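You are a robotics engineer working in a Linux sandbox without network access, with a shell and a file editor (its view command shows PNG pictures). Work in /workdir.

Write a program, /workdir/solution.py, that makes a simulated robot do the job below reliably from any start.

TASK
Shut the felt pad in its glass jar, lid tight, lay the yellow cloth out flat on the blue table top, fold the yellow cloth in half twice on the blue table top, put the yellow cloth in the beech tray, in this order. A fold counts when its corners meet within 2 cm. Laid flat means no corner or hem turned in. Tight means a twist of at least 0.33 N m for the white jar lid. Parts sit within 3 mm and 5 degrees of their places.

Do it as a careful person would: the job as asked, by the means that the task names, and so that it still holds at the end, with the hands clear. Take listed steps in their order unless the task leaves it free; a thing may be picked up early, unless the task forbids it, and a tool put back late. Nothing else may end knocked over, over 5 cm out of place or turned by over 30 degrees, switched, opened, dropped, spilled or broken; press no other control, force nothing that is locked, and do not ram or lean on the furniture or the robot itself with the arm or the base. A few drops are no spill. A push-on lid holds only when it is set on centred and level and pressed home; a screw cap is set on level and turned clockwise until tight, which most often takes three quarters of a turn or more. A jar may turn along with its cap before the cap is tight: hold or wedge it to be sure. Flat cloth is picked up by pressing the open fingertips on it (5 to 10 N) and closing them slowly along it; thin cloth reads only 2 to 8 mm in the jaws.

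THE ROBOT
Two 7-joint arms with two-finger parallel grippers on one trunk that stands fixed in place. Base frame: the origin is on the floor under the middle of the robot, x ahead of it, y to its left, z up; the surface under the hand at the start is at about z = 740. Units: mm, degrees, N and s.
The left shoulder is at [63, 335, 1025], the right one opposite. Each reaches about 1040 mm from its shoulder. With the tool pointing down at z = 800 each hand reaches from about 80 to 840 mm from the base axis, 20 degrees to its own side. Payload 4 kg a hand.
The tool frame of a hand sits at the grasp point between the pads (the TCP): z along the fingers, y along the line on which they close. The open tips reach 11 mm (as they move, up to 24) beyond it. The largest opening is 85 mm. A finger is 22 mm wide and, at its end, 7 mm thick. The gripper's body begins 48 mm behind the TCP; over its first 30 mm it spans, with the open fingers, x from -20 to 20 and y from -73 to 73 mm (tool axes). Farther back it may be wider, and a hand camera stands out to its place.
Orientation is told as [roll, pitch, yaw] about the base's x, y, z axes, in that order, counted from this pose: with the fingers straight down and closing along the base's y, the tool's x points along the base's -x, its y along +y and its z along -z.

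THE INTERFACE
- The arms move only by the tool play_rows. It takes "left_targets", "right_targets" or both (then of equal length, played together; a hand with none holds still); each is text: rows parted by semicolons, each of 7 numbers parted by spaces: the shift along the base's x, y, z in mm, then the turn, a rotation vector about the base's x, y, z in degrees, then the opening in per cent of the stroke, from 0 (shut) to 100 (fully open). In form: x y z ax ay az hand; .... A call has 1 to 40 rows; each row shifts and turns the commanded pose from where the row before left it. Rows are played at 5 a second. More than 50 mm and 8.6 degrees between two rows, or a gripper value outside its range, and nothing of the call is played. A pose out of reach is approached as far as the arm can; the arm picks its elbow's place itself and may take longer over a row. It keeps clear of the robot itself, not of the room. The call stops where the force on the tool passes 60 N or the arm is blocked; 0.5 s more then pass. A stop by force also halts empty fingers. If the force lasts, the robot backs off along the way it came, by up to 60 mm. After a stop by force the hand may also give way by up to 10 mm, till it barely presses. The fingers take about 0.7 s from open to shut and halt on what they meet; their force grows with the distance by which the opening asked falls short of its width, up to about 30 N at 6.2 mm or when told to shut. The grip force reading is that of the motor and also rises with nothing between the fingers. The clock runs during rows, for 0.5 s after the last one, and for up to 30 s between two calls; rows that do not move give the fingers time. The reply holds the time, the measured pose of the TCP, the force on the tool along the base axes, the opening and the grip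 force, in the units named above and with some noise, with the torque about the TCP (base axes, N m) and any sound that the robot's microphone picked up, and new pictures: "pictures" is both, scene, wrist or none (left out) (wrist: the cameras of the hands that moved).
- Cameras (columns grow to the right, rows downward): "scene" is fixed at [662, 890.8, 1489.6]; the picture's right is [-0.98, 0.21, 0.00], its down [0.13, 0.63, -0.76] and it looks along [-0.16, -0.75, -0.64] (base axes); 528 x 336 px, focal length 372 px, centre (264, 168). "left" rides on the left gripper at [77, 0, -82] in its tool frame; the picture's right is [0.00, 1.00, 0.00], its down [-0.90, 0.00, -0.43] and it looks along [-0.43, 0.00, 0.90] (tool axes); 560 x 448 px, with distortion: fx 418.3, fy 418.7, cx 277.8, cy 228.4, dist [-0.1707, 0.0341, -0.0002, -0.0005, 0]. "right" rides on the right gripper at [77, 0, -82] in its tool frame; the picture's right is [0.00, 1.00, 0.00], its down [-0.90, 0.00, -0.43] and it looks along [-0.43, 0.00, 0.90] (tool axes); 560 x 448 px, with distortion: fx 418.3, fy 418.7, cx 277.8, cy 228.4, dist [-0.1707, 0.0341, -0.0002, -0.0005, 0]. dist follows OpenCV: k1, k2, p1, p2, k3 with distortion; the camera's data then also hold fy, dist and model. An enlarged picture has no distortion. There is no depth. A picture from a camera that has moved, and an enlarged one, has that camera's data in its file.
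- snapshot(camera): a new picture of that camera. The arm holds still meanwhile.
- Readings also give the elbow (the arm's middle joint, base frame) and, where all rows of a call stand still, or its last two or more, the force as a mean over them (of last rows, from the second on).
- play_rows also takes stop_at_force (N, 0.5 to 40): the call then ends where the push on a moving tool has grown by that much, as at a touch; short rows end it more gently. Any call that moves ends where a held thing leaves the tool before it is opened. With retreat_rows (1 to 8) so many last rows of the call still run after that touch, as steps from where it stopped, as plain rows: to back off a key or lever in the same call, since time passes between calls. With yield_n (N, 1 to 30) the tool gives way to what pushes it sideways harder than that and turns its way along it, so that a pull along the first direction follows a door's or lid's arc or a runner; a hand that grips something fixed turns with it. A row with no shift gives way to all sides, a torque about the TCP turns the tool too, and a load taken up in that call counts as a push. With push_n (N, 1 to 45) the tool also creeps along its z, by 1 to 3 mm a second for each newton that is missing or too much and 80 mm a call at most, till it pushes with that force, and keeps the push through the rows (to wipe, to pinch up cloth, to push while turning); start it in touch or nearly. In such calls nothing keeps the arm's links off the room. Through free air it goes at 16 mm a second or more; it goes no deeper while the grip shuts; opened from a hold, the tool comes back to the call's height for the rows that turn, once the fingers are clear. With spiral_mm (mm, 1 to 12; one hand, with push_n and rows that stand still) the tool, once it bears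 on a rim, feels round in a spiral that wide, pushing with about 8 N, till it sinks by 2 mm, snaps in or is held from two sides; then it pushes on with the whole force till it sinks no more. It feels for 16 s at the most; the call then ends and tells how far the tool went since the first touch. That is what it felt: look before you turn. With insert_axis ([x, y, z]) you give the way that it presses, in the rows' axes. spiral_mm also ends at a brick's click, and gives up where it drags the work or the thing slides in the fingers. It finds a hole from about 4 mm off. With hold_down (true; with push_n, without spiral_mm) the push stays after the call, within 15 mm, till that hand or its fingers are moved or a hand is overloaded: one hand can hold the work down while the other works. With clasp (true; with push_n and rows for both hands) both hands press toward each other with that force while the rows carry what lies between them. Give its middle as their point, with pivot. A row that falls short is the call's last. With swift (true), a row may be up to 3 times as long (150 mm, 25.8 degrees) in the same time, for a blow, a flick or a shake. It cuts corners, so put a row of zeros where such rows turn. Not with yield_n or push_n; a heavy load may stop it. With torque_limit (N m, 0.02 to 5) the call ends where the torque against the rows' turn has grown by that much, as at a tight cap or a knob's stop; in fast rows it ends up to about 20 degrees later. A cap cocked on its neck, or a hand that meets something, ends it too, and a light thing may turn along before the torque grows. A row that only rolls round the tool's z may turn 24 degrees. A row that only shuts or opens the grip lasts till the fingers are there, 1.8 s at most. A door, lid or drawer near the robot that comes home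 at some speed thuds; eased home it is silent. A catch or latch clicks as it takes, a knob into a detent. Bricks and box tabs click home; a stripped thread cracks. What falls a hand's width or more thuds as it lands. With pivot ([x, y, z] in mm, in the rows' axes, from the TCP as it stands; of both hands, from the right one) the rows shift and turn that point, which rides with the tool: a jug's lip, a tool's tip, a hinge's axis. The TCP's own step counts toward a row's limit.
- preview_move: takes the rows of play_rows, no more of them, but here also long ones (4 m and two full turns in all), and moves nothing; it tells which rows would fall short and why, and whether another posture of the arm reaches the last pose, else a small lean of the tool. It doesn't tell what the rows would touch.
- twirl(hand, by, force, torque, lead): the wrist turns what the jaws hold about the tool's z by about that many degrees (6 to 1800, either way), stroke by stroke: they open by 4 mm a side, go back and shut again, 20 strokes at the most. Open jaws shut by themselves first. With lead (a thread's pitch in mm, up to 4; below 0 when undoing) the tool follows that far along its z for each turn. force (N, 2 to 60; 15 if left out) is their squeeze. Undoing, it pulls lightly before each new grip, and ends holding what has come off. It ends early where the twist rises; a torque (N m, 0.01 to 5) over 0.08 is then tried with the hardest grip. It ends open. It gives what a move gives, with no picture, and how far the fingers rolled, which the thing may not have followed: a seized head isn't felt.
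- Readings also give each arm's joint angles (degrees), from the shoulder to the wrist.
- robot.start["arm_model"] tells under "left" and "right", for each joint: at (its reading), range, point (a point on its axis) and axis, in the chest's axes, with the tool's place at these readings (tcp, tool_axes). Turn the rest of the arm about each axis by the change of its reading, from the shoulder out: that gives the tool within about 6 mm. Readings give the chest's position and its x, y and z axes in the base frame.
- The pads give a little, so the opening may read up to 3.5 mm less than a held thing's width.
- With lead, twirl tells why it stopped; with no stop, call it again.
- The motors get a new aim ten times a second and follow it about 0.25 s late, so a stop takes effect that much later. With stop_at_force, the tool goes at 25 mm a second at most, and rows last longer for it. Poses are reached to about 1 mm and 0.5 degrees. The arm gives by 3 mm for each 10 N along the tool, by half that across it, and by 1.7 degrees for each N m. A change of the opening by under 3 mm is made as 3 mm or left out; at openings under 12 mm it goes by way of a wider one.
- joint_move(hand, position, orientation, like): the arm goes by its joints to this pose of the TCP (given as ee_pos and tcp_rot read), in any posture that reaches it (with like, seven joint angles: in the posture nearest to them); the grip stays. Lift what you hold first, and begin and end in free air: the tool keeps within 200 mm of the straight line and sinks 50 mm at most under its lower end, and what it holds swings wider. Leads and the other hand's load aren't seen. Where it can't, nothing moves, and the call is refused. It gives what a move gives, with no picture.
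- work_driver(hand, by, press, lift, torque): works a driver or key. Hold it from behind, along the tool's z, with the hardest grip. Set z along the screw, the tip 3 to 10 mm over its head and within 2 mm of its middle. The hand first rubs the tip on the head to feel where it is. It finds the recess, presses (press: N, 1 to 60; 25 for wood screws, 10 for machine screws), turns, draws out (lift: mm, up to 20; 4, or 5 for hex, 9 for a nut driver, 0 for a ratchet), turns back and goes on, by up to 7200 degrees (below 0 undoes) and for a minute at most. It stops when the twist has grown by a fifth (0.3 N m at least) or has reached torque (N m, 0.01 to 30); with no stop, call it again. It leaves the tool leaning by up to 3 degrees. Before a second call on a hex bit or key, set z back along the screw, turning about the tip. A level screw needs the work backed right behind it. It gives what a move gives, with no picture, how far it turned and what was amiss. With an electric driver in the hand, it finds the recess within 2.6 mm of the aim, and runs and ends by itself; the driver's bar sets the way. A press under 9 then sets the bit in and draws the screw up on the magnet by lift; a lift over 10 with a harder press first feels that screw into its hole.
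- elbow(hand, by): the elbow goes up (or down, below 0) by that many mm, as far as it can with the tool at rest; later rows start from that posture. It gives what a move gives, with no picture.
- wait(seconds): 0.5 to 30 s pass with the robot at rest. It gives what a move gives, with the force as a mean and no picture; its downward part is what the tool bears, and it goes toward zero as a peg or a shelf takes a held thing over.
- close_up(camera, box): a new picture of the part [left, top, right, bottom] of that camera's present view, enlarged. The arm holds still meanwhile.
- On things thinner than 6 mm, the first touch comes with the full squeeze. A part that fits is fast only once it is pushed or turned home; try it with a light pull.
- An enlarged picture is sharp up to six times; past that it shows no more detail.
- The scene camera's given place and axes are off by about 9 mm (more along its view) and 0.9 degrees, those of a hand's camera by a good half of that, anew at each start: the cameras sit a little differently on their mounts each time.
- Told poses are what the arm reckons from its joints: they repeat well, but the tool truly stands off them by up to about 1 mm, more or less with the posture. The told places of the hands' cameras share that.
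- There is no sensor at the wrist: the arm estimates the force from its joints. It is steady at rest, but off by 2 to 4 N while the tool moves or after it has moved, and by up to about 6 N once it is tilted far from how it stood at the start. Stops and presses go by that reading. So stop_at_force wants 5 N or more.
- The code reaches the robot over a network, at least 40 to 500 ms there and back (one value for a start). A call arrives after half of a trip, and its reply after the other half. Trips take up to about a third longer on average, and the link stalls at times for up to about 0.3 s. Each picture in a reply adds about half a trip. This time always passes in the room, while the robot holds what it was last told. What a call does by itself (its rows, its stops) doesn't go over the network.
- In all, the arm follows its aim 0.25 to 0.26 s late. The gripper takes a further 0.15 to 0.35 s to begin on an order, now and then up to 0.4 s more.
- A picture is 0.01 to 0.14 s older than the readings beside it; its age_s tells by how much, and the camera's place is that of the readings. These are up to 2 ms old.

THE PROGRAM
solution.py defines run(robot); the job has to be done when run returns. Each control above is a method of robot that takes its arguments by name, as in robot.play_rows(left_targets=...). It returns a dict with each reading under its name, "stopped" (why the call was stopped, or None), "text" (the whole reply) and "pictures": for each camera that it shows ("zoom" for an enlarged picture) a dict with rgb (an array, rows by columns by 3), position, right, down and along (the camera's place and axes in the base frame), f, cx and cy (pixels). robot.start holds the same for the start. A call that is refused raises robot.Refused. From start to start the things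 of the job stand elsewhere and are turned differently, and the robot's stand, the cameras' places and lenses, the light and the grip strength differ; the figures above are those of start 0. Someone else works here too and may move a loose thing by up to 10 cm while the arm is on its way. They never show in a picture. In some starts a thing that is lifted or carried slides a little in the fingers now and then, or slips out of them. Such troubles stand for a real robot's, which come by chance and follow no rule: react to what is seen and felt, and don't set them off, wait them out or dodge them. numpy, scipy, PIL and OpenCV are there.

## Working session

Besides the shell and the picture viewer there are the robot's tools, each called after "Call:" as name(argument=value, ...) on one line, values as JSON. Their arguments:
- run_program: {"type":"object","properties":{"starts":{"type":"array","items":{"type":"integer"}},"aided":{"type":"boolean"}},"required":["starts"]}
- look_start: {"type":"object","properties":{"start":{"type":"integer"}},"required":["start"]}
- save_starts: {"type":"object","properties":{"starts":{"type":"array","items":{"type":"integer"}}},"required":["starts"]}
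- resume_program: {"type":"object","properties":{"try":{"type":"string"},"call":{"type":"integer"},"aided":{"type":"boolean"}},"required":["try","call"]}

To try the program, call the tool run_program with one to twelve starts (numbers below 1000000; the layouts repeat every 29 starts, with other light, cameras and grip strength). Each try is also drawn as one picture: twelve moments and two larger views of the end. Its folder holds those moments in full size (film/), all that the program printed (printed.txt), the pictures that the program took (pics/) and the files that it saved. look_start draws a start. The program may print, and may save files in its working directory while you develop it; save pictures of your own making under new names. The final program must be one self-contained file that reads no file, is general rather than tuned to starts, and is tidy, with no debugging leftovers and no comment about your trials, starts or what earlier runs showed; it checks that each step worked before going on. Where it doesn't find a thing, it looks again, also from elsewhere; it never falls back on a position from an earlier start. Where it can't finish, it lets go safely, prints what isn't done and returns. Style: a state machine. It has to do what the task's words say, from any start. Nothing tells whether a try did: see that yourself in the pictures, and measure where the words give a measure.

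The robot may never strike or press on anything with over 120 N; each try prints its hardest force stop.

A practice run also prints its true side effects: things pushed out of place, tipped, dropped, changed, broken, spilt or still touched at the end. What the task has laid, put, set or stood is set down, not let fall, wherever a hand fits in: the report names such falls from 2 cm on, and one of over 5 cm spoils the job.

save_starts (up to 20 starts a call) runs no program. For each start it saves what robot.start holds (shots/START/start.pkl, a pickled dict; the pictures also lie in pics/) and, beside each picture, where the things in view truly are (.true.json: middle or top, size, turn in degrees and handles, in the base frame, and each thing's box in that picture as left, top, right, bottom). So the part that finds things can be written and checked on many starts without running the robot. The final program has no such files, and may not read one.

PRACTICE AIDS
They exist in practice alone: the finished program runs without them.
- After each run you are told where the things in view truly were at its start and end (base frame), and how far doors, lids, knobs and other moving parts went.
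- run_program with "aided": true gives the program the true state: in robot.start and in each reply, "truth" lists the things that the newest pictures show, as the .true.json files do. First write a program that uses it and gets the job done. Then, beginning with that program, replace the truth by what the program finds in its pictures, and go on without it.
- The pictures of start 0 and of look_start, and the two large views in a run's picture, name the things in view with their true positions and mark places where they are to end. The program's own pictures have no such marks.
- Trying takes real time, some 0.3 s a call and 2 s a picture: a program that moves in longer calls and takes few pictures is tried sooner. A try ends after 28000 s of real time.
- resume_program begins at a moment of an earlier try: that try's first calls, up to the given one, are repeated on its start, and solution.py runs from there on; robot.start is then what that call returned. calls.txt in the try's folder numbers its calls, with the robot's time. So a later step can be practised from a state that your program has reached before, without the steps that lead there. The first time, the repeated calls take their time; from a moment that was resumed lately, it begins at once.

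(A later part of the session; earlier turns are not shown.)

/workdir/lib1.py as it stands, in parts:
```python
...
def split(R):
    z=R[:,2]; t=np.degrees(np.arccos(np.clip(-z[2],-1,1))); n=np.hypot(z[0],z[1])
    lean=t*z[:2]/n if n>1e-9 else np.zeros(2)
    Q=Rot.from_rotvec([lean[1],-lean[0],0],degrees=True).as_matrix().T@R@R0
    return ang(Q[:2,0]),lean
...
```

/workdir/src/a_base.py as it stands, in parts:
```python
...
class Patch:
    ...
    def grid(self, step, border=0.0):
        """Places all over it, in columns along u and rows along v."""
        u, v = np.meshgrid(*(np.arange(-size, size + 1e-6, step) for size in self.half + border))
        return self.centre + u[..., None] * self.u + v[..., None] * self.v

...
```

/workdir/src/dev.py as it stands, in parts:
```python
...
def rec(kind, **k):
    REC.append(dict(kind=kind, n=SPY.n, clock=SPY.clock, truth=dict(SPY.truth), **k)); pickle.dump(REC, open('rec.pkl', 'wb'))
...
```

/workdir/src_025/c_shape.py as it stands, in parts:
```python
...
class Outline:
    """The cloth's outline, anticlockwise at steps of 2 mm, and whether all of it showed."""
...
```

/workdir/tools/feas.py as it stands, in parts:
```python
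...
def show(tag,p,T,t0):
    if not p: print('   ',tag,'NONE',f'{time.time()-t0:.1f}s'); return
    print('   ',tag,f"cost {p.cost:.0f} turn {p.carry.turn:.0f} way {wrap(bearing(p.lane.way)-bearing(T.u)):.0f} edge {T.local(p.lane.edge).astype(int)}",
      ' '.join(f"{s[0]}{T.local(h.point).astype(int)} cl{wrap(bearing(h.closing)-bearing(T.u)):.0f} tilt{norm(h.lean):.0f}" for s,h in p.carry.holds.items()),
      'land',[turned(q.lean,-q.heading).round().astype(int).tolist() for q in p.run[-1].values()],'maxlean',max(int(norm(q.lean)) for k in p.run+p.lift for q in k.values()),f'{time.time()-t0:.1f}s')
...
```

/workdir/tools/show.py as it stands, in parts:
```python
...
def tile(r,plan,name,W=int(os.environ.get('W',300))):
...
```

Call:
run_program(starts=[1,2,3,5,6,9,11,12,14,17,19,22], aided=true)

```text
start 1: the program ran to its end; ended at 931 s after 388 calls; force stops 0; side effects: none; picture: runs/028_start1/film.png
truly, at the start (base frame, mm): glass jar middle [484.0, 370.0, 770.0], turned 10.0 degrees; felt pad middle [564.0, 238.0, 752.0], turned -35.0 degrees; white jar lid middle [613.0, 140.0, 747.0], turned 20.0 degrees; yellow cloth middle [601.0, -11.0, 762.0], its own corners [[583.0, 0.0, 741.0], [535.0, -122.0, 741.0], [710.0, -72.0, 741.0], [640.0, 126.0, 741.0]], 26% lying open; blue table top top [650.0, -90.0, 740.0], turned 90.0 degrees; cloth tray top [565.0, -375.0, 746.0], turned -89.0 degrees; beech tray middle [565.0, -375.0, 757.0], turned -89.0 degrees
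truly, at the end (base frame, mm): glass jar middle [483.0, 365.0, 770.0], turned -100.0 degrees; white jar lid middle [483.0, 365.0, 796.0], turned 36.0 degrees; yellow cloth middle [608.0, -4.0, 741.0], its own corners [[788.0, 186.0, 741.0], [434.0, 181.0, 749.0], [431.0, -191.0, 741.0], [784.0, -191.0, 742.0]], 100% lying open; blue table top top [650.0, -90.0, 740.0], turned 90.0 degrees; cloth tray top [565.0, -375.0, 746.0], turned -89.0 degrees; beech tray middle [565.0, -375.0, 757.0], turned -89.0 degrees

start 2: the program ran to its end; ended at 914 s after 421 calls; force stops 0; side effects: none; picture: runs/028_start2/film.png
truly, at the start (base frame, mm): glass jar middle [612.0, 187.0, 770.0], turned -160.0 degrees; felt pad middle [550.0, 278.0, 752.0], turned -2.0 degrees; white jar lid middle [770.0, 248.0, 747.0], turned 6.0 degrees; yellow cloth middle [717.0, 25.0, 761.0], its own corners [[686.0, 22.0, 741.0], [735.0, -98.0, 766.0], [781.0, -11.0, 741.0], [741.0, 164.0, 741.0]], 25% lying open; blue table top top [700.0, -90.0, 740.0], turned 90.0 degrees; cloth tray top [753.0, -402.0, 746.0], turned -69.0 degrees; beech tray middle [753.0, -402.0, 757.0], turned -69.0 degrees
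truly, at the end (base frame, mm): glass jar middle [502.0, 371.0, 770.0], turned 106.0 degrees; white jar lid middle [502.0, 371.0, 796.0], turned 24.0 degrees; yellow cloth middle [688.0, 0.0, 742.0], its own corners [[514.0, -192.0, 741.0], [860.0, -185.0, 743.0], [853.0, 185.0, 741.0], [514.0, 182.0, 741.0]], 98% lying open; blue table top top [700.0, -90.0, 740.0], turned 90.0 degrees; cloth tray top [755.0, -412.0, 746.0], turned -65.0 degrees; beech tray middle [755.0, -412.0, 757.0], turned -65.0 degrees

start 3: the program ran to its end; ended at 1025 s after 431 calls; force stops 0; side effects: none; picture: runs/028_start3/film.png
truly, at the start (base frame, mm): glass jar middle [612.0, 37.0, 770.0], turned 30.0 degrees; felt pad middle [754.0, 148.0, 752.0], turned -19.0 degrees; white jar lid middle [623.0, 242.0, 747.0], turned 144.0 degrees; yellow cloth middle [683.0, -120.0, 764.0], its own corners [[663.0, -126.0, 741.0], [650.0, -242.0, 741.0], [787.0, -109.0, 741.0], [732.0, 23.0, 749.0]], 22% lying open; blue table top top [700.0, -140.0, 740.0], turned 90.0 degrees; cloth tray top [734.0, -454.0, 746.0], turned -98.0 degrees
truly, at the end (base frame, mm): glass jar middle [503.0, 322.0, 770.0], turned -49.0 degrees; white jar lid middle [503.0, 322.0, 796.0], turned 130.0 degrees; yellow cloth middle [681.0, -452.0, 760.0], its own corners [[521.0, -429.0, 741.0], [653.0, -414.0, 749.0], [658.0, -340.0, 751.0], [537.0, -527.0, 742.0]], 35% lying open; blue table top top [700.0, -140.0, 740.0], turned 90.0 degrees; cloth tray top [734.0, -454.0, 746.0], turned -98.0 degrees; short maple divider middle [415.0, 542.0, 769.0], turned -90.0 degrees; short maple divider middle [415.0, 572.0, 769.0], turned -90.0 degrees; short maple divider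 middle [415.0, 602.0, 769.0], turned -90.0 degrees; short maple divider middle [415.0, 632.0, 769.0], turned -90.0 degrees; short maple divider middle [415.0, 662.0, 769.0], turned -90.0 degrees; slotted holder middle [415.0, 632.0, 750.0], turned -90.0 degrees; short maple divider middle [415.0, 692.0, 769.0], turned -90.0 degrees; short maple divider middle [415.0, 722.0, 769.0], turned -90.0 degrees

start 5: the program ran to its end; ended at 909 s after 399 calls; force stops 0; side effects: none; picture: runs/028_start5/film.png
truly, at the start (base frame, mm): glass jar middle [706.0, 251.0, 770.0], turned 171.0 degrees; felt pad middle [463.0, 374.0, 752.0], turned -146.0 degrees; white jar lid middle [563.0, 424.0, 747.0], turned -58.0 degrees; yellow cloth middle [631.0, 142.0, 766.0], its own corners [[628.0, 128.0, 741.0], [583.0, 27.0, 741.0], [718.0, 101.0, 741.0], [662.0, 266.0, 741.0]], 19% lying open; blue table top top [600.0, 10.0, 740.0], turned 90.0 degrees; cloth tray top [596.0, -304.0, 746.0], turned -117.0 degrees; beech tray middle [596.0, -304.0, 757.0], turned -117.0 degrees
truly, at the end (base frame, mm): glass jar middle [760.0, 459.0, 770.0], turned 108.0 degrees; white jar lid middle [760.0, 459.0, 796.0], turned 11.0 degrees; yellow cloth middle [555.0, 126.0, 741.0], its own corners [[746.0, -43.0, 741.0], [722.0, 288.0, 741.0], [371.0, 300.0, 741.0], [373.0, -55.0, 747.0]], 100% lying open; blue table top top [600.0, 10.0, 740.0], turned 90.0 degrees; cloth tray top [596.0, -304.0, 746.0], turned -117.0 degrees; beech tray middle [596.0, -304.0, 757.0], turned -117.0 degrees; short maple divider middle [315.0, 692.0, 769.0], turned -90.0 degrees

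start 6: the program ran to its end; ended at 951 s after 425 calls; force stops 0; side effects: none; picture: runs/028_start6/film.png
truly, at the start (base frame, mm): glass jar middle [513.0, 202.0, 770.0], turned -173.0 degrees; felt pad middle [548.0, 94.0, 752.0], turned -114.0 degrees; white jar lid middle [616.0, 199.0, 747.0], turned -53.0 degrees; yellow cloth middle [709.0, -32.0, 762.0], its own corners [[690.0, -24.0, 741.0], [634.0, -136.0, 741.0], [815.0, -52.0, 742.0], [799.0, 54.0, 741.0]], 26% lying open; blue table top top [650.0, -140.0, 740.0], turned 90.0 degrees; cloth tray top [630.0, -443.0, 746.0], turned -77.0 degrees; beech tray middle [630.0, -443.0, 757.0], turned -77.0 degrees
truly, at the end (base frame, mm): glass jar middle [446.0, 334.0, 770.0], turned 103.0 degrees; white jar lid middle [446.0, 334.0, 796.0], turned -49.0 degrees; yellow cloth middle [575.0, -465.0, 758.0], its own corners [[409.0, -441.0, 741.0], [516.0, -379.0, 758.0], [514.0, -365.0, 747.0], [514.0, -629.0, 741.0]], 39% lying open; blue table top top [650.0, -140.0, 740.0], turned 90.0 degrees; cloth tray top [630.0, -443.0, 746.0], turned -77.0 degrees; short maple divider middle [365.0, 542.0, 769.0], turned -90.0 degrees; short maple divider middle [365.0, 572.0, 769.0], turned -90.0 degrees; short maple divider middle [365.0, 602.0, 769.0], turned -90.0 degrees; short maple divider middle [365.0, 632.0, 769.0], turned -90.0 degrees; short maple divider middle [365.0, 662.0, 769.0], turned -90.0 degrees; slotted holder middle [365.0, 632.0, 750.0], turned -90.0 degrees; red wedge middle [519.0, 635.0, 752.0], turned -90.0 degrees; short maple divider middle [365.0, 692.0, 769.0], turned -90.0 degrees; short maple divider middle [365.0, 722.0, 769.0], turned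 -90.0 degrees

start 9: the program ran to its end; ended at 574 s after 257 calls; force stops 0; side effects: none; picture: runs/028_start9/film.png
truly, at the start (base frame, mm): glass jar middle [516.0, 445.0, 770.0], turned 24.0 degrees; felt pad middle [665.0, 145.0, 752.0], turned 83.0 degrees; white jar lid middle [362.0, 306.0, 747.0], turned 32.0 degrees; yellow cloth middle [572.0, 25.0, 762.0], its own corners [[542.0, 28.0, 741.0], [528.0, -99.0, 741.0], [668.0, 9.0, 741.0], [634.0, 173.0, 741.0]], 27% lying open; cloth tray top [582.0, -290.0, 746.0], turned -109.0 degrees; beech tray middle [582.0, -290.0, 757.0], turned -109.0 degrees
truly, at the end (base frame, mm): glass jar middle [355.0, 469.0, 770.0], turned -62.0 degrees; white jar lid middle [355.0, 469.0, 796.0], turned 61.0 degrees; yellow cloth middle [566.0, -284.0, 750.0], its own corners [[455.0, -334.0, 752.0], [452.0, -329.0, 749.0], [453.0, -334.0, 749.0], [458.0, -335.0, 747.0]], 26% lying open; blue table top top [550.0, 10.0, 740.0], turned 90.0 degrees; cloth tray top [582.0, -290.0, 746.0], turned -109.0 degrees; short maple divider middle [265.0, 692.0, 769.0], turned -90.0 degrees; short maple divider middle [265.0, 722.0, 769.0], turned -90.0 degrees; short maple divider middle [265.0, 752.0, 769.0], turned -90.0 degrees; red wedge middle [419.0, 785.0, 752.0], turned -90.0 degrees; short maple divider middle [265.0, 782.0, 769.0], turned -90.0 degrees; slotted holder middle [265.0, 782.0, 750.0], turned -90.0 degrees
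The job is done.

start 11: the program ran to its end; ended at 820 s after 307 calls; force stops 0; side effects: none; picture: runs/028_start11/film.png
truly, at the start (base frame, mm): glass jar middle [520.0, -343.0, 770.0], turned -46.0 degrees; felt pad middle [613.0, -231.0, 752.0], turned 45.0 degrees; white jar lid middle [638.0, -448.0, 747.0], turned 46.0 degrees; yellow cloth middle [412.0, -560.0, 766.0], its own corners [[394.0, -544.0, 741.0], [275.0, -571.0, 741.0], [464.0, -671.0, 741.0], [557.0, -535.0, 741.0]], 21% lying open; blue table top top [431.0, -559.0, 740.0], turned 45.0 degrees; cloth tray top [186.0, -709.0, 746.0], turned -120.0 degrees; short maple divider middle [712.0, 125.0, 769.0], turned -135.0 degrees; short maple divider middle [733.0, 146.0, 769.0], turned -135.0 degrees; beech tray middle [186.0, -709.0, 757.0], turned -120.0 degrees
truly, at the end (base frame, mm): glass jar middle [621.0, -98.0, 770.0], turned -118.0 degrees; white jar lid middle [621.0, -98.0, 796.0], turned 70.0 degrees; yellow cloth middle [170.0, -696.0, 750.0], its own corners [[132.0, -578.0, 751.0], [131.0, -580.0, 753.0], [145.0, -576.0, 747.0], [133.0, -581.0, 749.0]], 26% lying open; blue table top top [431.0, -559.0, 740.0], turned 45.0 degrees; cloth tray top [186.0, -709.0, 746.0], turned -120.0 degrees
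The job is done.

start 12: the program ran to its end; ended at 932 s after 413 calls; force stops 0; side effects: none; picture: runs/028_start12/film.png
truly, at the start (base frame, mm): glass jar middle [572.0, 220.0, 770.0], turned -133.0 degrees; felt pad middle [762.0, 183.0, 752.0], turned 13.0 degrees; white jar lid middle [748.0, 341.0, 747.0], turned -163.0 degrees; yellow cloth middle [641.0, -7.0, 765.0], its own corners [[626.0, 0.0, 741.0], [569.0, -110.0, 741.0], [728.0, -46.0, 741.0], [718.0, 99.0, 741.0]], 20% lying open; cloth tray top [691.0, -350.0, 746.0], turned -69.0 degrees
truly, at the end (base frame, mm): glass jar middle [501.0, 429.0, 770.0], turned 144.0 degrees; white jar lid middle [501.0, 429.0, 796.0], turned -170.0 degrees; yellow cloth middle [624.0, -114.0, 752.0], its own corners [[860.0, -147.0, 741.0], [524.0, -206.0, 741.0], [586.0, -132.0, 741.0], [522.0, -13.0, 741.0]], 34% lying open; blue table top top [700.0, -40.0, 740.0], turned 90.0 degrees; cloth tray top [691.0, -350.0, 746.0], turned -69.0 degrees; beech tray middle [691.0, -350.0, 757.0], turned -69.0 degrees

start 14: the program ran to its end; ended at 970 s after 350 calls; force stops 0; side effects: none; picture: runs/028_start14/film.png
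truly, at the start (base frame, mm): glass jar middle [724.0, 261.0, 770.0], turned 117.0 degrees; felt pad middle [502.0, 148.0, 752.0], turned -169.0 degrees; white jar lid middle [620.0, 305.0, 747.0], turned 122.0 degrees; yellow cloth middle [693.0, 32.0, 761.0], its own corners [[663.0, 40.0, 741.0], [612.0, -66.0, 741.0], [771.0, 5.0, 741.0], [724.0, 128.0, 741.0]], 26% lying open; blue table top top [700.0, 10.0, 740.0], turned 90.0 degrees; cloth tray top [737.0, -285.0, 746.0], turned -83.0 degrees; beech tray middle [737.0, -285.0, 757.0], turned -83.0 degrees
truly, at the end (base frame, mm): glass jar middle [506.0, 474.0, 770.0], turned 43.0 degrees; white jar lid middle [506.0, 474.0, 796.0], turned 104.0 degrees; yellow cloth middle [730.0, -297.0, 755.0], its own corners [[646.0, -333.0, 748.0], [648.0, -281.0, 747.0], [661.0, -357.0, 747.0], [652.0, -357.0, 749.0]], 19% lying open; blue table top top [700.0, 10.0, 740.0], turned 90.0 degrees; cloth tray top [737.0, -285.0, 746.0], turned -83.0 degrees
lid: the lid did not sit level on the jar

start 17: the program ran to its end; ended at 929 s after 402 calls; force stops 0; side effects: none; picture: runs/028_start17/film.png
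truly, at the start (base frame, mm): glass jar middle [546.0, 285.0, 770.0], turned 61.0 degrees; felt pad middle [584.0, 205.0, 752.0], turned -140.0 degrees; white jar lid middle [523.0, 412.0, 747.0], turned 25.0 degrees; yellow cloth middle [585.0, 68.0, 762.0], its own corners [[578.0, 81.0, 741.0], [504.0, 5.0, 741.0], [662.0, 23.0, 741.0], [656.0, 194.0, 741.0]], 22% lying open; blue table top top [650.0, 10.0, 740.0], turned 90.0 degrees; cloth tray top [622.0, -207.0, 746.0], turned -78.0 degrees; beech tray middle [622.0, -207.0, 757.0], turned -78.0 degrees
truly, at the end (base frame, mm): glass jar middle [444.0, 474.0, 770.0], turned -36.0 degrees; white jar lid middle [444.0, 474.0, 796.0], turned -27.0 degrees; yellow cloth middle [541.0, 13.0, 744.0], its own corners [[523.0, -38.0, 741.0], [767.0, -28.0, 741.0], [428.0, -82.0, 743.0], [354.0, 108.0, 677.0]], 49% lying open; blue table top top [650.0, 10.0, 740.0], turned 90.0 degrees; cloth tray top [622.0, -207.0, 746.0], turned -78.0 degrees; beech tray middle [622.0, -207.0, 757.0], turned -78.0 degrees

start 19: the program ran to its end; ended at 943 s after 392 calls; force stops 0; side effects: none; picture: runs/028_start19/film.png
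truly, at the start (base frame, mm): glass jar middle [512.0, 301.0, 770.0], turned -129.0 degrees; felt pad middle [362.0, 278.0, 752.0], turned -149.0 degrees; white jar lid middle [372.0, 354.0, 747.0], turned -73.0 degrees; yellow cloth middle [468.0, 33.0, 762.0], its own corners [[456.0, 57.0, 741.0], [386.0, -50.0, 741.0], [558.0, -9.0, 742.0], [563.0, 110.0, 741.0]], 21% lying open; blue table top top [500.0, -40.0, 740.0], turned 90.0 degrees; cloth tray top [480.0, -266.0, 746.0], turned -74.0 degrees; beech tray middle [480.0, -266.0, 757.0], turned -74.0 degrees
truly, at the end (base frame, mm): glass jar middle [679.0, 430.0, 770.0], turned -84.0 degrees; white jar lid middle [679.0, 430.0, 796.0], turned 54.0 degrees; yellow cloth middle [443.0, 128.0, 742.0], its own corners [[588.0, 315.0, 741.0], [275.0, 311.0, 746.0], [266.0, -62.0, 741.0], [586.0, -54.0, 742.0]], 93% lying open; blue table top top [500.0, -40.0, 740.0], turned 90.0 degrees; cloth tray top [480.0, -266.0, 746.0], turned -74.0 degrees; beech tray middle [480.0, -266.0, 757.0], turned -74.0 degrees; red wedge middle [369.0, 735.0, 752.0], turned -90.0 degrees; slotted holder middle [215.0, 732.0, 750.0], turned -90.0 degrees
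flatten: the fingers caught no cloth

start 22: the program ran to its end; ended at 915 s after 366 calls; force stops 0; side effects: none; picture: runs/028_start22/film.png
truly, at the start (base frame, mm): glass jar middle [807.0, -257.0, 770.0], turned 23.0 degrees; felt pad middle [638.0, -222.0, 752.0], turned 146.0 degrees; white jar lid middle [573.0, -348.0, 747.0], turned -24.0 degrees; yellow cloth middle [555.0, -550.0, 768.0], its own corners [[563.0, -530.0, 741.0], [435.0, -508.0, 741.0], [547.0, -660.0, 775.0], [704.0, -529.0, 763.0]], 21% lying open; blue table top top [573.0, -559.0, 740.0], turned 45.0 degrees; cloth tray top [400.0, -677.0, 746.0], turned -122.0 degrees; beech tray middle [400.0, -677.0, 757.0], turned -122.0 degrees
truly, at the end (base frame, mm): glass jar middle [767.0, -98.0, 770.0], turned -61.0 degrees; white jar lid middle [767.0, -98.0, 796.0], turned -10.0 degrees; yellow cloth middle [588.0, -511.0, 747.0], its own corners [[709.0, -719.0, 741.0], [751.0, -383.0, 754.0], [476.0, -421.0, 742.0], [569.0, -475.0, 741.0]], 63% lying open; blue table top top [573.0, -559.0, 740.0], turned 45.0 degrees; cloth tray top [400.0, -677.0, 746.0], turned -122.0 degrees; beech tray middle [400.0, -677.0, 757.0], turned -122.0 degrees
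```

```bash
cd /workdir && python tools/sum.py 028
```

```text
028 1 <search 16> <pad 69> <lid 96> <tighte 150> <park 216> <flatte 216> 0.26 {a} [113S t-1 w90] >207 0.84 {b} [329S t-4 w-90] >339 0.98 {a} [315S t0 w90] >318 0.96 {b} [326S t1 w-90] >334 1.01F [FOLD 331 t-0 w90] <second 468> 0.51(est 4 true 9,10) [FOLD 166 t90 w90] <stow 515> 0.33(est 61 true max 189) <flatte 524> 0.33 {a} [143S t34 w90] >147 0.34 {b} [217S t111 w90] >361 0.31 {a} [0 t-87 w0] 0.51 {b} [320S t29 w90] >374 0.57 {a} [331S t33 w-90] >345 0.99F {b} [345S t-2 w90] >355 0.95 {a} [350S t-0 w-90] >359 1.02F {b} [352S t0 w90] >355
028 2 <search 16> <pad 61> <lid 84> <tighte 132> <park 203> <flatte 221> 0.25 {b} [121S t3 w90] >179 0.61 {a} [280 t-25 w-180] 0.87 {b}x [312S t-6 w-90] >334 0.97 {a} [299S t-0 w90] >305 0.98 {b} [328S t0 w-90] >333 1.02 {a} [305S t1 w90] >309 1.01F [FOLD 333 t0 w90] <second 544> 0.50(est 2 true 5,6) [FOLD 164 t90 w90] <stow 587> 0.26(est 15 true max 69) [0 t16 w111] <check 626> 0.26(est 111 true max 187) <flatte 630> 0.27 {b} [223 t-81 w90] 0.28 {a} [223S t-2 w-90] >289 0.40 {b} [0 t2 w0] 0.40 {a} [285S t-1 w90] >359 0.62 {b} [330S t51 w-90] >343 0.97 {a} [326S t-1 w90] >345
028 3 <search 16> <pad 64> <lid 89> <tighte 147> <park 217> <flatte 239> 0.21 {a} [91S t29 w90] >120 0.54 {b} [261 t-74 w90] 0.75 {a} [333S t5 w-90] >339 1.01F [FOLD 330 t-0 w90] <second 443> 0.51(est 7 true 4,5) [FOLD 165 t90 w90] <stow 490> 0.29(est 46 true max 194) <flatte 498> 0.30 {b} [164S t-35 w90] >192 0.46 {a} [158 t-31 w-158] 0.61 {b} [0 t-94 w-180] 0.28 {a} [245 t26 w-90] 0.40 {b} [277 t5 w-90] 0.40 {a} [291S t-3 w-90] >371 0.50 {b} [347S t1 w90] >359 0.98 {a} [350S t1 w-90] >354 1.01F [FOLD 351 t-0 w90] <second 932> 0.51(est 5 true 4,8) [FOLD 154 t-90 w90] <stow 978> 0.30(est 38 true max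 168) [0 t-9 w82] <check 1020> 0.34(est 114 true max 223) <flatte 1025>
028 5 <search 17> <pad 86> <lid 113> <tighte 170> <park 234> <flatte 254> 0.19 {a} [116S t23 w90] >169 0.46 {b} [170 t101 w90] 0.56 {a} [325S t91 w90] >331 0.98 {b} [349S t4 w-90] >358 0.91 {a} [352S t-1 w90] >356 0.97 {b} [350S t1 w-90] >355 0.99 {a} [351S t1 w90] LOST >374 0.39 {b} [290 t-81 w90] 0.79 {a} [339S t20 w-90] >340 0.99 {b} [318S t0 w90] >332 0.97 {a}xxxxxxxxxxxxxxxx [328S t2 w-90] >336 0.93 {b} [312S t0 w90] >317 1.00 {a} [328S t1 w-90] >334
028 6 <search 16> <pad 64> <lid 90> <tighte 136> <park 201> <flatte 220> 0.26 {b} [120S t-132 w90] >224 0.41 {a} [287 t29 w-90] 0.94 {b} [320S t-4 w90] >323 0.41 {a} [302S t-14 w90] >321 0.84 {b} [327S t-10 w-90] >331 1.01F [FOLD 332 t-0 w90] <second 511> 0.51(est 6 true 6,9) [FOLD 163 t-90 w90] <stow 558> 0.30(est 34 true max 150) [0 t20 w103] <check 605> 0.27(est 89 true max 193) <flatte 610> 0.28 {a}xxxxxxxxxxxxx [157S t-139 w90] >279 0.80 {b} [344S t14 w-90] >361 1.00 {a} [329S t0 w90] >331 0.98 {b} [346S t4 w-90] >357 1.00F [FOLD 351 t-1 w90] <second 862> 0.51(est 4 true 6,11) [FOLD 154 t-90 w90] <stow 906> 0.30(est 35 true max 196) [0 t8 w103] <check 947> 0.39(est 123 true max 264) <flatte 951>
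028 9 <search 16> <pad 63> <free_t 63> 0.27(est None true max 292) [0 t-33 w90] <search 99> <pad 110> <lid 137> <tighte 185> <park 246> <flatte 264> 0.27 {a} [248 t-50 w90] 0.45 {b} [182 t-19 w-180] 0.72 {a} [310S t-4 w-90] >316 0.97 {b} [353S t-2 w90] >360 1.01F [FOLD 353 t-0 w90] <second 485> 0.51(est 5 true 3,3) [FOLD 155 t90 w90] <stow 529> 0.26(est 5 true max 16) [0 t-21 w71] <check 567> 0.26(est 11 true max 8) !The job is done.!
028 11 <search 16> <pad 70> <lid 99> <tighte 149> <park 211> <flatte 235> 0.21 {a}xx [182S t-59 w-180] >366 0.44 {b} [340S t4 w-180] >367 0.47 {a} [164 t65 w0] 0.53 {b} [322S t3 w90] >326 0.99 {a} [349S t89 w0] >356 0.99 {b} [336S t2 w-180] >338 1.00 {a} [348S t-0 w0] >351 1.00F [FOLD 352 t-89 w90] <second 708> 0.50(est 4 true 11,14) [FOLD 153 t-87 w90] <stow 763> 0.25(est 3 true max 15) [0 t20 w105] <check 812> 0.27(est 11 true max 15) !The job is done.!
028 12 <search 16> <pad 62> <lid 86> <tighte 134> <park 203> <flatte 221> 0.20 {b} [167S t34 w-90] >282 0.29 {a} [268 t-31 w90] 0.57 {b} [307S t96 w90] >327 0.96 {a} [334S t3 w-90] >338 1.00F [FOLD 330 t-0 w90] <second 451> 0.50(est 5 true 4,5) [FOLD 165 t91 w90] <stow 495> 0.26(est 3 true max 15) [0 t20 w111] <check 535> 0.20(est 49 true max 77) <flatte 539> 0.21 {b} [101S t-103 w90] >110 0.35 {a} [192S t21 w-90] >275 0.51 {b} [0 t-84 w-180] 0.47 {a} [308S t-1 w90] >347 0.77 {b} [292 t16 w-90] 0.83 {a} [343S t-93 w90] >350 0.78 {b} [318S t2 w-90] >325 0.97 {a} [318S t-1 w90] LOST >375
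028 14 <search 16> <pad 76> <lid 106> !lid: the lid did not sit level on the jar! <search 163> <pad 176> <lid 176> <tighte 234> <park 305> <flatte 328> 0.27 {b} [162S t35 w-90] >263 0.53 {a} [302 t-70 w90] 0.67 {b} [311S t104 w90] >312 0.89 {a} [309S t0 w-90] >315 0.98 {b} [347S t-93 w90] >349 0.97 {a} [340S t6 w-90] >349 1.00 {b} [305S t-3 w90] >315 0.92 {a} [351S t-1 w-90] >357 1.00F [FOLD 354 t-2 w90] <second 856> 0.51(est 9 true 4,6) [FOLD 155 t90 w90] <stow 910> 0.26(est 5 true max 58) [0 t3 w97] <check 964> 0.18(est 59 true max 77) <flatte 969>
028 17 <search 16> <pad 65> <lid 94> <tighte 143> <park 222> <flatte 241> 0.21 {a} [130S t-17 w-90] >337 0.43 {b} [328S t4 w-90] LOST >374 0.22 {a} [305S t110 w90] >313 0.30 {b} [290S t-6 w90] >369 0.38 {a} [0 t-18 w-180] 0.57 {b} [302S t28 w-90] >332 0.70 {a} [352S t12 w90] >357 0.96 {b} [346S t-2 w-90] >355 0.98 {a} [353S t1 w90] >355 1.00F [FOLD 354 t-0 w90] <second 730> 0.51(est 7 true 8,8) [FOLD 155 t90 w90] <stow 772> 0.30(est 33 true max 120) [0 t12 w102] <check 812> 0.32(est 94 true max 244) <flatte 817> 0.33 {b} [189S t-89 w90] >262 0.40 {a} [189S t132 w90] LOST >365
028 19 <search 17> <pad 71> <lid 102> <tighte 152> <park 219> <flatte 242> 0.21 {a}x [104S t-86 w90] >104 0.29 {b} [147S t16 w90] >208 0.35 {a} [198S t-29 w-90] >261 0.67 {b} [276 t35 w90] 0.77 {a} [333S t-6 w-90] >350 0.98 {b} [305S t-1 w90] >307 0.99 {a} [343S t-1 w-90] >351 0.97 {b} [327S t1 w90] >329 0.98 {a} [344S t1 w-90] >351 0.94 {b} [350S t-1 w90] !flatten: the fingers caught no cloth! 0.90 {a} [348S t-8 w90] >357 0.89 {b} [352S t7 w-90] >355 0.93 {a} [348S t-1 w90] >356 0.94 {b} [349S t1 w-90] >356
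028 22 <search 17> <pad 85> <lid 112> <tighte 162> <park 229> <flatte 251> 0.21 {b} [168S t-33 w-180] >367 0.37 {a}xx [275 t34 w0] 0.73 {b} [204 t-18 w-180] 0.79 {a}x [306S t-88 w-180] >319 0.81 {b} [327S t-9 w0] >339 0.90 {a}x [327S t-2 w-180] >333 1.00F [FOLD 330 t-90 w90] <second 651> 0.53(est 27 true 28,38)xx [FOLD 175 t3 w0] <stow 700> 0.31(est 47 true max 177) <flatte 710> 0.31 {b} [126S t5 w0] >132 0.30 {a} [166S t4 w-180] >198 0.71 {b} [0 t3 w0] 0.35 {a} [265S t77 w0] >297
```

```bash
cd /workdir && cat > tools/show3.py <<'EOF'
# tiles: strip before fold 2, packet after it, packet in the tray
exec(open('/workdir/tools/show.py').read().split("if __name__")[0])
tiles=[]
for d in sorted(sum([glob.glob(f'/workdir/runs/{a}*' if 'start' not in a else f'/workdir/runs/{a}') for a in sys.argv[1:]],[]),key=lambda d:int(d.split('start')[1])):
    if not os.path.exists(d+'/rec.pkl'): continue
    R=pickle.load(open(d+'/rec.pkl','rb')); s=d.split('start')[1]
    for i,r in enumerate(R[:-1]):
        if r['kind']=='plan' and r['fold'] and len(r['holds'])==2 and Outline(R[i-1]['points']).share<0.6 and R[i+1]['kind']=='look':
            t=[tile(R[i-1],r,s),tile(R[i+1],None,s)]
            t.append(tile(R[i+3],None,s) if i+3<len(R) and R[i+2]['kind']=='plan' and R[i+2]['fold'] and R[i+3]['kind']=='look' else t[0]*0)
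            tiles+=t
grid(tiles,int(os.environ.get('C',9)))
EOF
W=180 python tools/show3.py 028; for s in 1 3 6 9 12 2; do grep -A12 "fold True span 1" runs/028_start$s/log.txt | grep "PLAN\|pinch<lay\|follow" | head -4 | cut -c1-230; done
```

```text
  PLAN fold True span 166->0.0 cost 29 turn 90 way 90 edge [-115 -153] l[-116   13] cl-0 tilt0 r[-116 -152] cl-0 tilt24
[198] 496.9s 12r pinch<lay_down {'push_n': 8.0} |l [661.4  36.1 765.4] h-0 l[0 0] F[-1.6 -1.4  7.7] Mz-0.05 gap 5.3/7 |r [497.3  40.4 769.6] h-0 l[24  0] F[0.3 3.1 7.8] Mz-0.03 gap 2.3/33
[199] 501.0s 17r follow<lay_down  |l [538.6  91.4 981.5] h90 l[0 0] F[ 0.6 -3.8  1.2] Mz-0.18 gap 4.9/6 |r [536.7 -75.5 983.9] h90 l[ 0 24] F[-1.2  2.9  1.2] Mz0.1 gap 2.3/33
[200] 502.9s 5r follow<lay_down  |l [387.7 118.4 986.7] h90 l[0 0] F[ 0.  -6.1  0.6] Mz-0.11 gap 4.9/6 |r [390.1 -48.4 990.1] h90 l[ 0 24] F[ 2.1  4.1 -0.3] Mz0.12 gap 2.3/33
  PLAN fold True span 165->0.0 cost 39 turn 90 way 90 edge [-115 -151] l[-165   13] cl-0 tilt8 r[-165 -151] cl-0 tilt24
[185] 470.9s 12r pinch<lay_down {'push_n': 8.0} |l [721.   30.7 766.3] h0 l[8 0] F[-1.3 -0.7  8.8] Mz-0.12 gap 4.4/4 |r [550.6  32.7 768.3] h0 l[24  0] F[ 2.1 -1.3  9.4] Mz-0.29 gap 2.3/25
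[186] 476.1s 19r follow<lay_down  |l [593.3  89.2 979.2] h90 l[-1  0] F[ 0.9 -0.3 -0.1] Mz-0.15 gap 2.3/24 |r [592.2 -88.2 984.2] h90 l[ 0 24] F[-0.2  1.1  0.3] Mz-0.16 gap 2.3/25
[187] 477.7s 5r follow<lay_down  |l [443.8  73.1 988.1] h91 l[0 0] F[ 0.5  0.7 -0.7] Mz-0.12 gap 2.3/25 |r [ 444.4 -104.9  989.9] h90 l[ 0 24] F[ 1.9  0.6 -0.8] Mz0.03 gap 2.3/26
  PLAN fold True span 163->0.0 cost 29 turn -90 way 90 edge [-128 -157] l[-123 -148] cl0 tilt24 r[-124   13] cl0 tilt0
[227] 540.5s 12r pinch<lay_down {'push_n': 8.0} |l [506.4 -12.6 769.1] h1 l[24  0] F[2.2 1.1 8.6] Mz0.15 gap 5.6/8 |r [668.8  -8.3 766. ] h1 l[0 0] F[-1.3  1.4  8. ] Mz-0.03 gap 4.8/10
[228] 544.6s 17r follow<lay_down  |l [536.9  87.8 985.6] h-90 l[  0 -24] F[-0.7  0.2  0.4] Mz0.14 gap 2.4/40 |r [538.  -77.1 981.6] h-90 l[0 0] F[-2.3  1.4  0.4] Mz-0.13 gap 4.8/8
[229] 546.3s 5r follow<lay_down  |l [388.8  76.7 991.4] h-90 l[  0 -24] F[0.5 0.1 0.4] Mz-0.06 gap 2.4/40 |r [389.4 -86.8 988.4] h-90 l[0 0] F[-1.   0.2  0.2] Mz-0.11 gap 4.8/8
  PLAN fold True span 155->0.0 cost 29 turn 90 way 90 edge [-76 -93] l[-134   71] cl-0 tilt0 r[-135  -84] cl-0 tilt24
[224] 511.9s 12r pinch<lay_down {'push_n': 8.0} |l [623.4 144.9 766. ] h-0 l[0 0] F[-0.4  0.2  8.9] Mz0.02 gap 4.2/12 |r [468.1 148.3 767.9] h-0 l[24  1] F[-2.7 -1.2  7.5] Mz0.01 gap 6.5/19
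[225] 515.9s 17r follow<lay_down  |l [445.1  70.  990.4] h90 l[0 0] F[ 1.1 -1.8  0.9] Mz0.01 gap 4.2/11 |r [444.9 -85.9 990.2] h90 l[ 0 24] F[ 0.1  3.8 -0.3] Mz-0.13 gap 4.6/41
[226] 517.4s 5r follow<lay_down  |l [296.6 163.1 994.9] h90 l[0 0] F[-0.7 -1.4 -0.2] Mz0.08 gap 4.2/12 |r [296.9   6.8 998.2] h90 l[ 0 24] F[-0.4  3.4 -0.1] Mz-0.12 gap 4.6/41
  PLAN fold True span 165->0.0 cost 34 turn 91 way 90 edge [ -72 -153] l[-128  -47] cl-1 tilt0 r[-130 -212] cl-1 tilt24
[204] 477.9s 12r pinch<lay_down {'push_n': 8.0} |l [653.   92.2 765.8] h-1 l[0 0] F[-1.3  0.5  8.1] Mz-0.02 gap 5.3/4 |r [488.5  96.5 767.9] h-1 l[24  0] F[ 1.9 -0.9  6.9] Mz-0.07 gap 3.6/28
[205] 482.0s 17r follow<lay_down  |l [590.3  95.7 981.4] h90 l[0 0] F[-0.2 -0.7  1.7] Mz0.03 gap 5.3/4 |r [590.2 -70.6 983. ] h90 l[ 0 24] F[ 0.4  1.4 -2.3] Mz-0.17 gap 3.6/28
[206] 483.6s 5r follow<lay_down  |l [440.5 117.  986.8] h90 l[0 0] F[0.9 0.8 2.2] Mz-0.1 gap 5.3/4 |r [442.1 -49.1 988.4] h90 l[ 0 24] F[ 0.4  1.  -1. ] Mz-0.05 gap 3.6/28
  PLAN fold True span 164->0.0 cost 34 turn 90 way 90 edge [-127 -151] l[-127  -44] cl0 tilt0 r[-126 -208] cl0 tilt24
[257] 570.9s 12r pinch<lay_down {'push_n': 8.0} |l [656.2  41.4 766. ] h1 l[0 0] F[-3.2 -2.   8.8] Mz0.01 gap 4.9/5 |r [494.4  41.1 767.7] h0 l[24  0] F[ 1.3 -3.6  8. ] Mz0.2 gap 3.8/28
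[258] 575.0s 18r follow<lay_down  |l [593.6  99.1 979.5] h90 l[0 0] F[-1.  -3.   0.3] Mz0.0 gap 4.5/4 |r [592.9 -66.4 982.2] h91 l[ 0 23] F[-2.5 -0.2  0. ] Mz-0.19 gap 3.8/28
[259] 576.7s 5r follow<lay_down  |l [444.1 120.3 986.4] h90 l[0 0] F[-0.1 -2.5 -1.1] Mz-0.03 gap 4.5/5 |r [446.  -45.2 988. ] h90 l[ 0 24] F[-0.5 -1.1  0.2] Mz-0.03 gap 3.8/28
```

View /workdir/out/m.png

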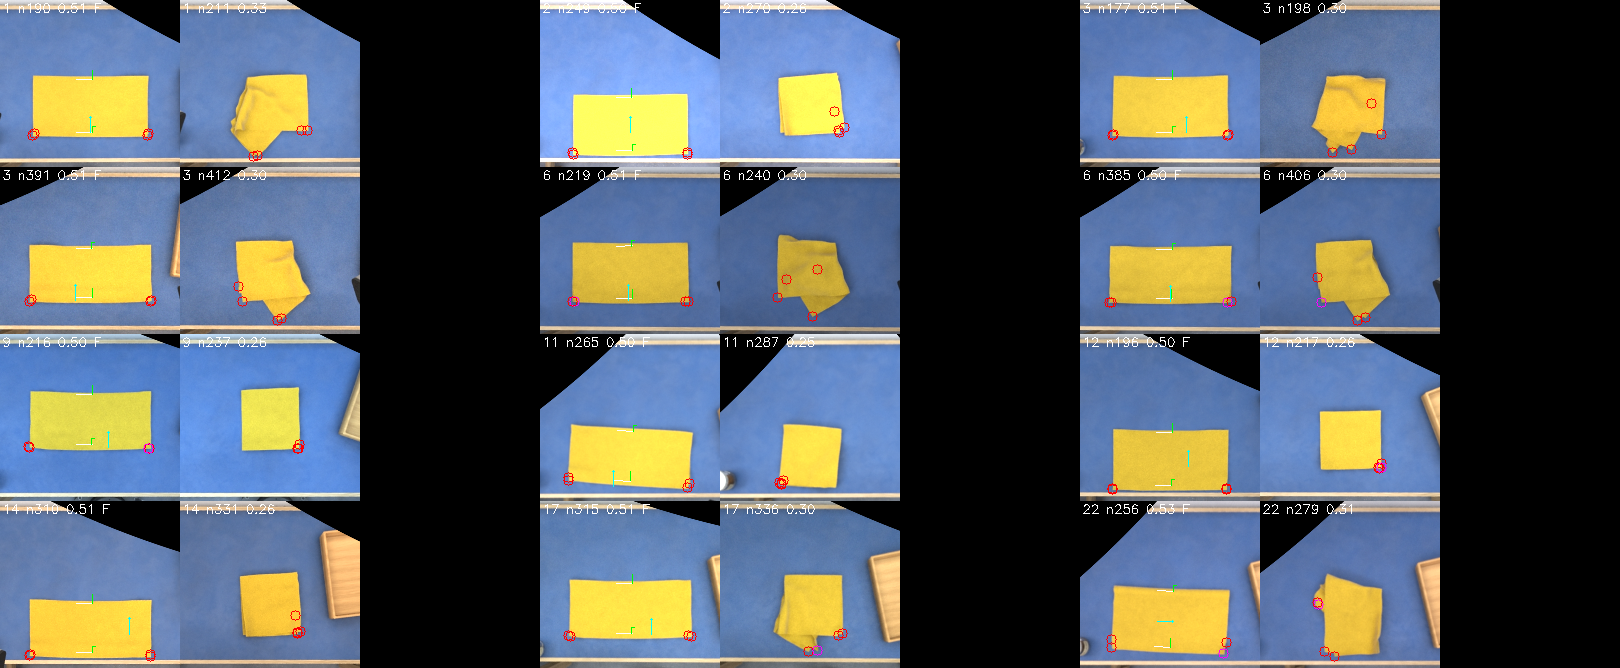

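```bash
cd /workdir && ls -d runs/02[2-4]*; for f in runs/02[2-5]*/log.txt runs/028_start{11,14,17,22}/log.txt; do grep -A14 "fold True span 1" $f | grep "PLAN\|press<pinch {\|pinch<lay\|follow" | head -4 | sed "s/^/$(basename $(dirname $f)) /" | sed 's/F\[[^]]*\] Mz[^ ]* //g' | cut -c1-210; done; cat src/exp4.py src/explib4.py | head -70
```

```text
runs/022_start6
runs/023_start6
runs/024_start6
024_start6   PLAN fold True span 167->0.0 cost 22 turn 90 way 90 edge [-125 -156] l[-126   13] cl0 tilt0 r[-125 -152] cl0 tilt16
024_start6 [20] 577.6s 9r press<pinch {'push_n': 8.0} |l [668.1  -6.9 763.8] h1 l[0 0] gap 50.4/1 |r [506.3  -7.5 764.8] h0 l[16  0] gap 50.8/2
024_start6 [21] 585.9s 8r pinch<lay_down {'push_n': 8.0} |l [669.   -6.7 767. ] h1 l[1 0] gap 4.8/10 |r [506.1  -6.6 768.3] h1 l[16  0] gap 4.0/40
024_start6 [22] 590.2s 18r follow<lay_down  |l [536.8  81.5 979.9] h90 l[ 0 -1] gap 4.4/9 |r [537.6 -80.4 981.9] h90 l[ 0 12] gap 3.6/40
025_start18   PLAN fold True span 155->0.0 cost 36 turn 91 way 90 edge [ -69 -157] l[-163    5] cl-1 tilt0 r[-164 -149] cl-1 tilt24
025_start18 [171] 564.5s 9r press<pinch {'push_n': 8.0} |l [707.3 129.8 762.8] h-1 l[0 0] gap 50.8/1 |r [552.8 133.3 765.4] h-1 l[24  0] gap 50.4/0
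025_start18 [172] 565.9s 4r press<pinch {'push_n': 8.0} |l [707.1 130.  762.9] h-1 l[0 0] gap 50.4/0 |r [553.1 133.6 765.2] h-1 l[24  0] gap 50.8/2
025_start18 [173] 575.1s 8r pinch<lay_down {'push_n': 8.0} |l [707.9 129.2 766.1] h-1 l[1 0] gap 6.4/9 |r [552.5 133.7 768.4] h-1 l[24  0] gap 7.2/10
025_start24   PLAN fold True span 166->0.0 cost 82 turn -2 way -180 edge [ -88 -120] l[-170  -37] cl2 tilt0 r[-164 -202] cl2 tilt24
025_start24 [144] 479.1s 9r press<pinch {'push_n': 8.0} |l [483.1 530.4 762.7] h47 l[0 0] gap 50.0/2 |r [371.8 411.6 765.8] h47 l[17 18] gap 50.8/1
025_start24 [145] 484.9s 8r pinch<lay_down {'push_n': 8.0} |l [484.2 530.  766.3] h47 l[1 0] gap 8.5/30 |r [370.9 412.5 768.8] h47 l[17 19] gap 5.6/20
025_start24 [146] 487.1s 8r follow<lay_down  |l [558.4 474.2 983. ] h45 l[-1  0] gap 2.9/12 |r [442.7 353.4 977.5] h45 l[16 16] gap 5.2/19
028_start11   PLAN fold True span 153->0.0 cost 78 turn -87 way 90 edge [-197 -214] l[-151 -197] cl-3 tilt24 r[-142  -44] cl-3 tilt0
028_start11 [272] 732.5s 9r press<pinch {'push_n': 8.0} |l [ 395.7 -317.8  766. ] h-49 l[ 16 -18] gap 50.3/1 |r [ 495.7 -431.4  762.9] h-49 l[0 0] gap 50.0/0
028_start11 [273] 734.3s 4r press<pinch {'push_n': 8.0} |l [ 395.9 -318.3  766. ] h-49 l[ 16 -18] gap 50.7/1 |r [ 495.8 -431.3  762.8] h-49 l[0 0] gap 50.3/1
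028_start11 [274] 743.7s 12r pinch<lay_down {'push_n': 8.0} |l [ 395.6 -317.6  769. ] h-49 l[ 16 -18] gap 6.8/14 |r [ 496.8 -430.4  766.1] h-49 l[1 0] gap 5.1/8
028_start14   PLAN fold True span 155->0.0 cost 37 turn 90 way 90 edge [  -4 -154] l[-127  -57] cl0 tilt0 r[-127 -212] cl0 tilt24
028_start14 [317] 879.5s 9r press<pinch {'push_n': 8.0} |l [643.  140.8 762.9] h-0 l[0 0] gap 50.3/1 |r [489.5 141.5 765.6] h0 l[24  0] gap 50.0/2
028_start14 [318] 889.3s 12r pinch<lay_down {'push_n': 8.0} |l [643.3 139.1 766.2] h-0 l[0 0] gap 5.3/7 |r [488.5 142.7 768.8] h0 l[24  0] gap 7.7/15
028_start14 [319] 893.9s 18r follow<lay_down  |l [595.7  74.9 991.8] h90 l[0 0] gap 4.8/7 |r [595.5 -82.  993.5] h90 l[ 0 24] gap 6.5/10
028_start17   PLAN fold True span 155->0.0 cost 32 turn 90 way 90 edge [ -98 -156] l[-164    3] cl-0 tilt0 r[-165 -151] cl-0 tilt24
028_start17 [322] 749.9s 9r press<pinch {'push_n': 8.0} |l [647.8 180.5 763.1] h-0 l[0 0] gap 50.8/1 |r [493.7 180.3 765.2] h1 l[24  0] gap 50.0/1
028_start17 [323] 754.0s 12r pinch<lay_down {'push_n': 8.0} |l [648.9 180.6 766.3] h0 l[0 0] gap 3.5/26 |r [494.  180.8 767.9] h0 l[24  0] gap 2.4/26
028_start17 [324] 758.1s 17r follow<lay_down  |l [534.  164.1 992.3] h90 l[0 0] gap 4.1/26 |r [534.9   8.7 994.6] h90 l[ 0 24] gap 2.4/26
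028_start22   PLAN fold True span 175->0.0 cost 86 turn 3 way 0 edge [-218 -113] l[-186 -196] cl-3 tilt24 r[-176  -21] cl-3 tilt0
028_start22 [265] 675.0s 9r press<pinch {'push_n': 8.0} |l [ 576.2 -286.6  764.4] h-48 l[ 17 -18] gap 50.8/2 |r [ 691.4 -416.1  761.5] h-48 l[0 0] gap 50.8/2
028_start22 [266] 683.8s 12r pinch<lay_down {'push_n': 8.0} |l [ 577.4 -285.4  766.6] h-48 l[ 17 -19] gap 5.9/8 |r [ 691.3 -417.7  764.9] h-48 l[0 0] gap 5.6/9
028_start22 [267] 685.8s 6r follow<lay_down  |l [ 572.4 -283.1  978.1] h-45 l[ 25 -25] gap 2.3/44 |r [ 702.7 -410.   980.8] h-45 l[0 0] gap 5.2/9

PEEK = True; STOP = lambda name, clock: False
def main(robot):
    global BASE
    BASE = 166
    job = restore(robot); job.run('flatten')


def restore(robot, run='021_start6'):
    job = Job(robot); cell = job.cell
    cell.top = Table(np.array([654.2, -132.8]), ray(-89.7), np.array([506., 242.3]))
    cell.tray = Patch(np.array([636.6, -436.4]), ray(13.), TRAY_HALF)
    cell.mounts['left'] = np.array([-1.9, -3.3, 8.4, .2, -.31, .29]); cell.mounts['right'] = np.array([5., 2.8, 3.2, -.29, .28, -.43])
    cell.places = {SHUT_JAR: cell.top.point(-460, 0)}
    return job

def tips_at(T, spots, gap, z=TOP + 1., leans=(0,)):
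    """spots: side -> (xy, closing); both fingertips on the level z"""
    offers = {}
    for s, (xy, cl) in spots.items():
        offers[s] = []
        for sense in (1, -1):
            h = bearing(cl) + 90 * sense
            for t in np.arange(-48., 49., 8.):
                offers[s].append(Pose(at(xy, z), h, ray(h) * t, abs(t) + abs(wrap(h - azimuth(s, xy))) / 50).carrying([-11. * np.sign(t), 0, tip_length(gap)]))
    return T.choose(offers, gap)

def squeeze(A, P, w, push, shift=None, rows=6):
    A.go({s: [Step(p.raised(12.), w, speed=150.)] for s, p in P.items()}, tolerance=12.)
    A.play({s: [Step(rows=9)] for s in P}, push_n=push, insert_axis=[0, 0, -1.])
    A.play({s: [Step(rows=3)] for s in P}, push_n=push, insert_axis=[0, 0, -1.])
    grown = tip_length(14.) - tip_length(w)
    A.play({s: [Step(A.pose(s).shifted((at(shift[s], 0) if shift else 0) - grown * p.axes[:, 2]), 14., rows=rows, ramp=True), Step(gap=0., rows=2)] for s, p in P.items()}, push_n=push, insert_axis=[0, 0, -1.], pictures='both')
    log('   pinched', tcloth())

def rel(A, marks, speed):
    base = {s: A.pose(s) for s in SIDES}
    return {s: [Step(base[s].shifted(np.array(m, float)), speed=speed) for m in marks] for s in SIDES}

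def mid_fold(job, o, k, way, w, push, inset=11.):
    cell, A = job.cell, job.cell.arms; T = cell.table()
    c = o.corners(); ends = [(c[k] + c[(k + 1) % 4]) / 2, (c[(k + 2) % 4] + c[(k + 3) % 4]) / 2]; L = norm(c[k] - c[(k + 1) % 4])
    e = unit(ends[1] - ends[0]); cl = left_of(e); way = cl * np.sign(cl @ way)
    pts = [ends[0] + e * inset, ends[1] - e * inset]
    P = min(filter(None, (tips_at(T, {s: (p, cl) for s, p in zip(ss, pts)}, w) for ss in (SIDES, SIDES[::-1]))), key=cost_of)
    cell.travel({s: p.raised(95.) for s, p in P.items()}, w)
    squeeze(A, P, w, push)
    tail = L / 2 - w / 2
    A.play(rel(A, [at((0, 0), tail + 40)], 120.), pictures='both'); log('   hanging', tcloth())
    A.play(rel(A, [at(-way * 90, 0)], 120.)); A.call('wait', seconds=1.)
    A.play(rel(A, [at((0, 0), -28), at(way * 60, -58), at(way * (tail + 60), -tail - 5)], 120.), pictures='both'); log('   low', tcloth())
    A.play(rel(A, [at(way * 25, -30)], 60.), pictures='both'); log('   landed', tcloth())
    A.play({s: [Step(rows=4)] for s in P}, push_n=3., insert_axis=[0, 0, -1.])
    A.play({s: [Step(A.pose(s).shifted(at(way * 25, 0)), 50., rows=6, ramp=True), Step(rows=2)] for s in P}, pictures='both'); log('   opened', tcloth())
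    A.play(rel(A, [at((0, 0), 90)], 150.))
    job.cloth.expected = np.mean([A.pose(s).p[:2] for s in SIDES], 0) - way * 80
    return job.cloth.look()

def side_along(o, d):
    c = o.corners(); return max(range(4), key=lambda k: unit(c[(k + 1) % 4] - c[k]) @ d)
```

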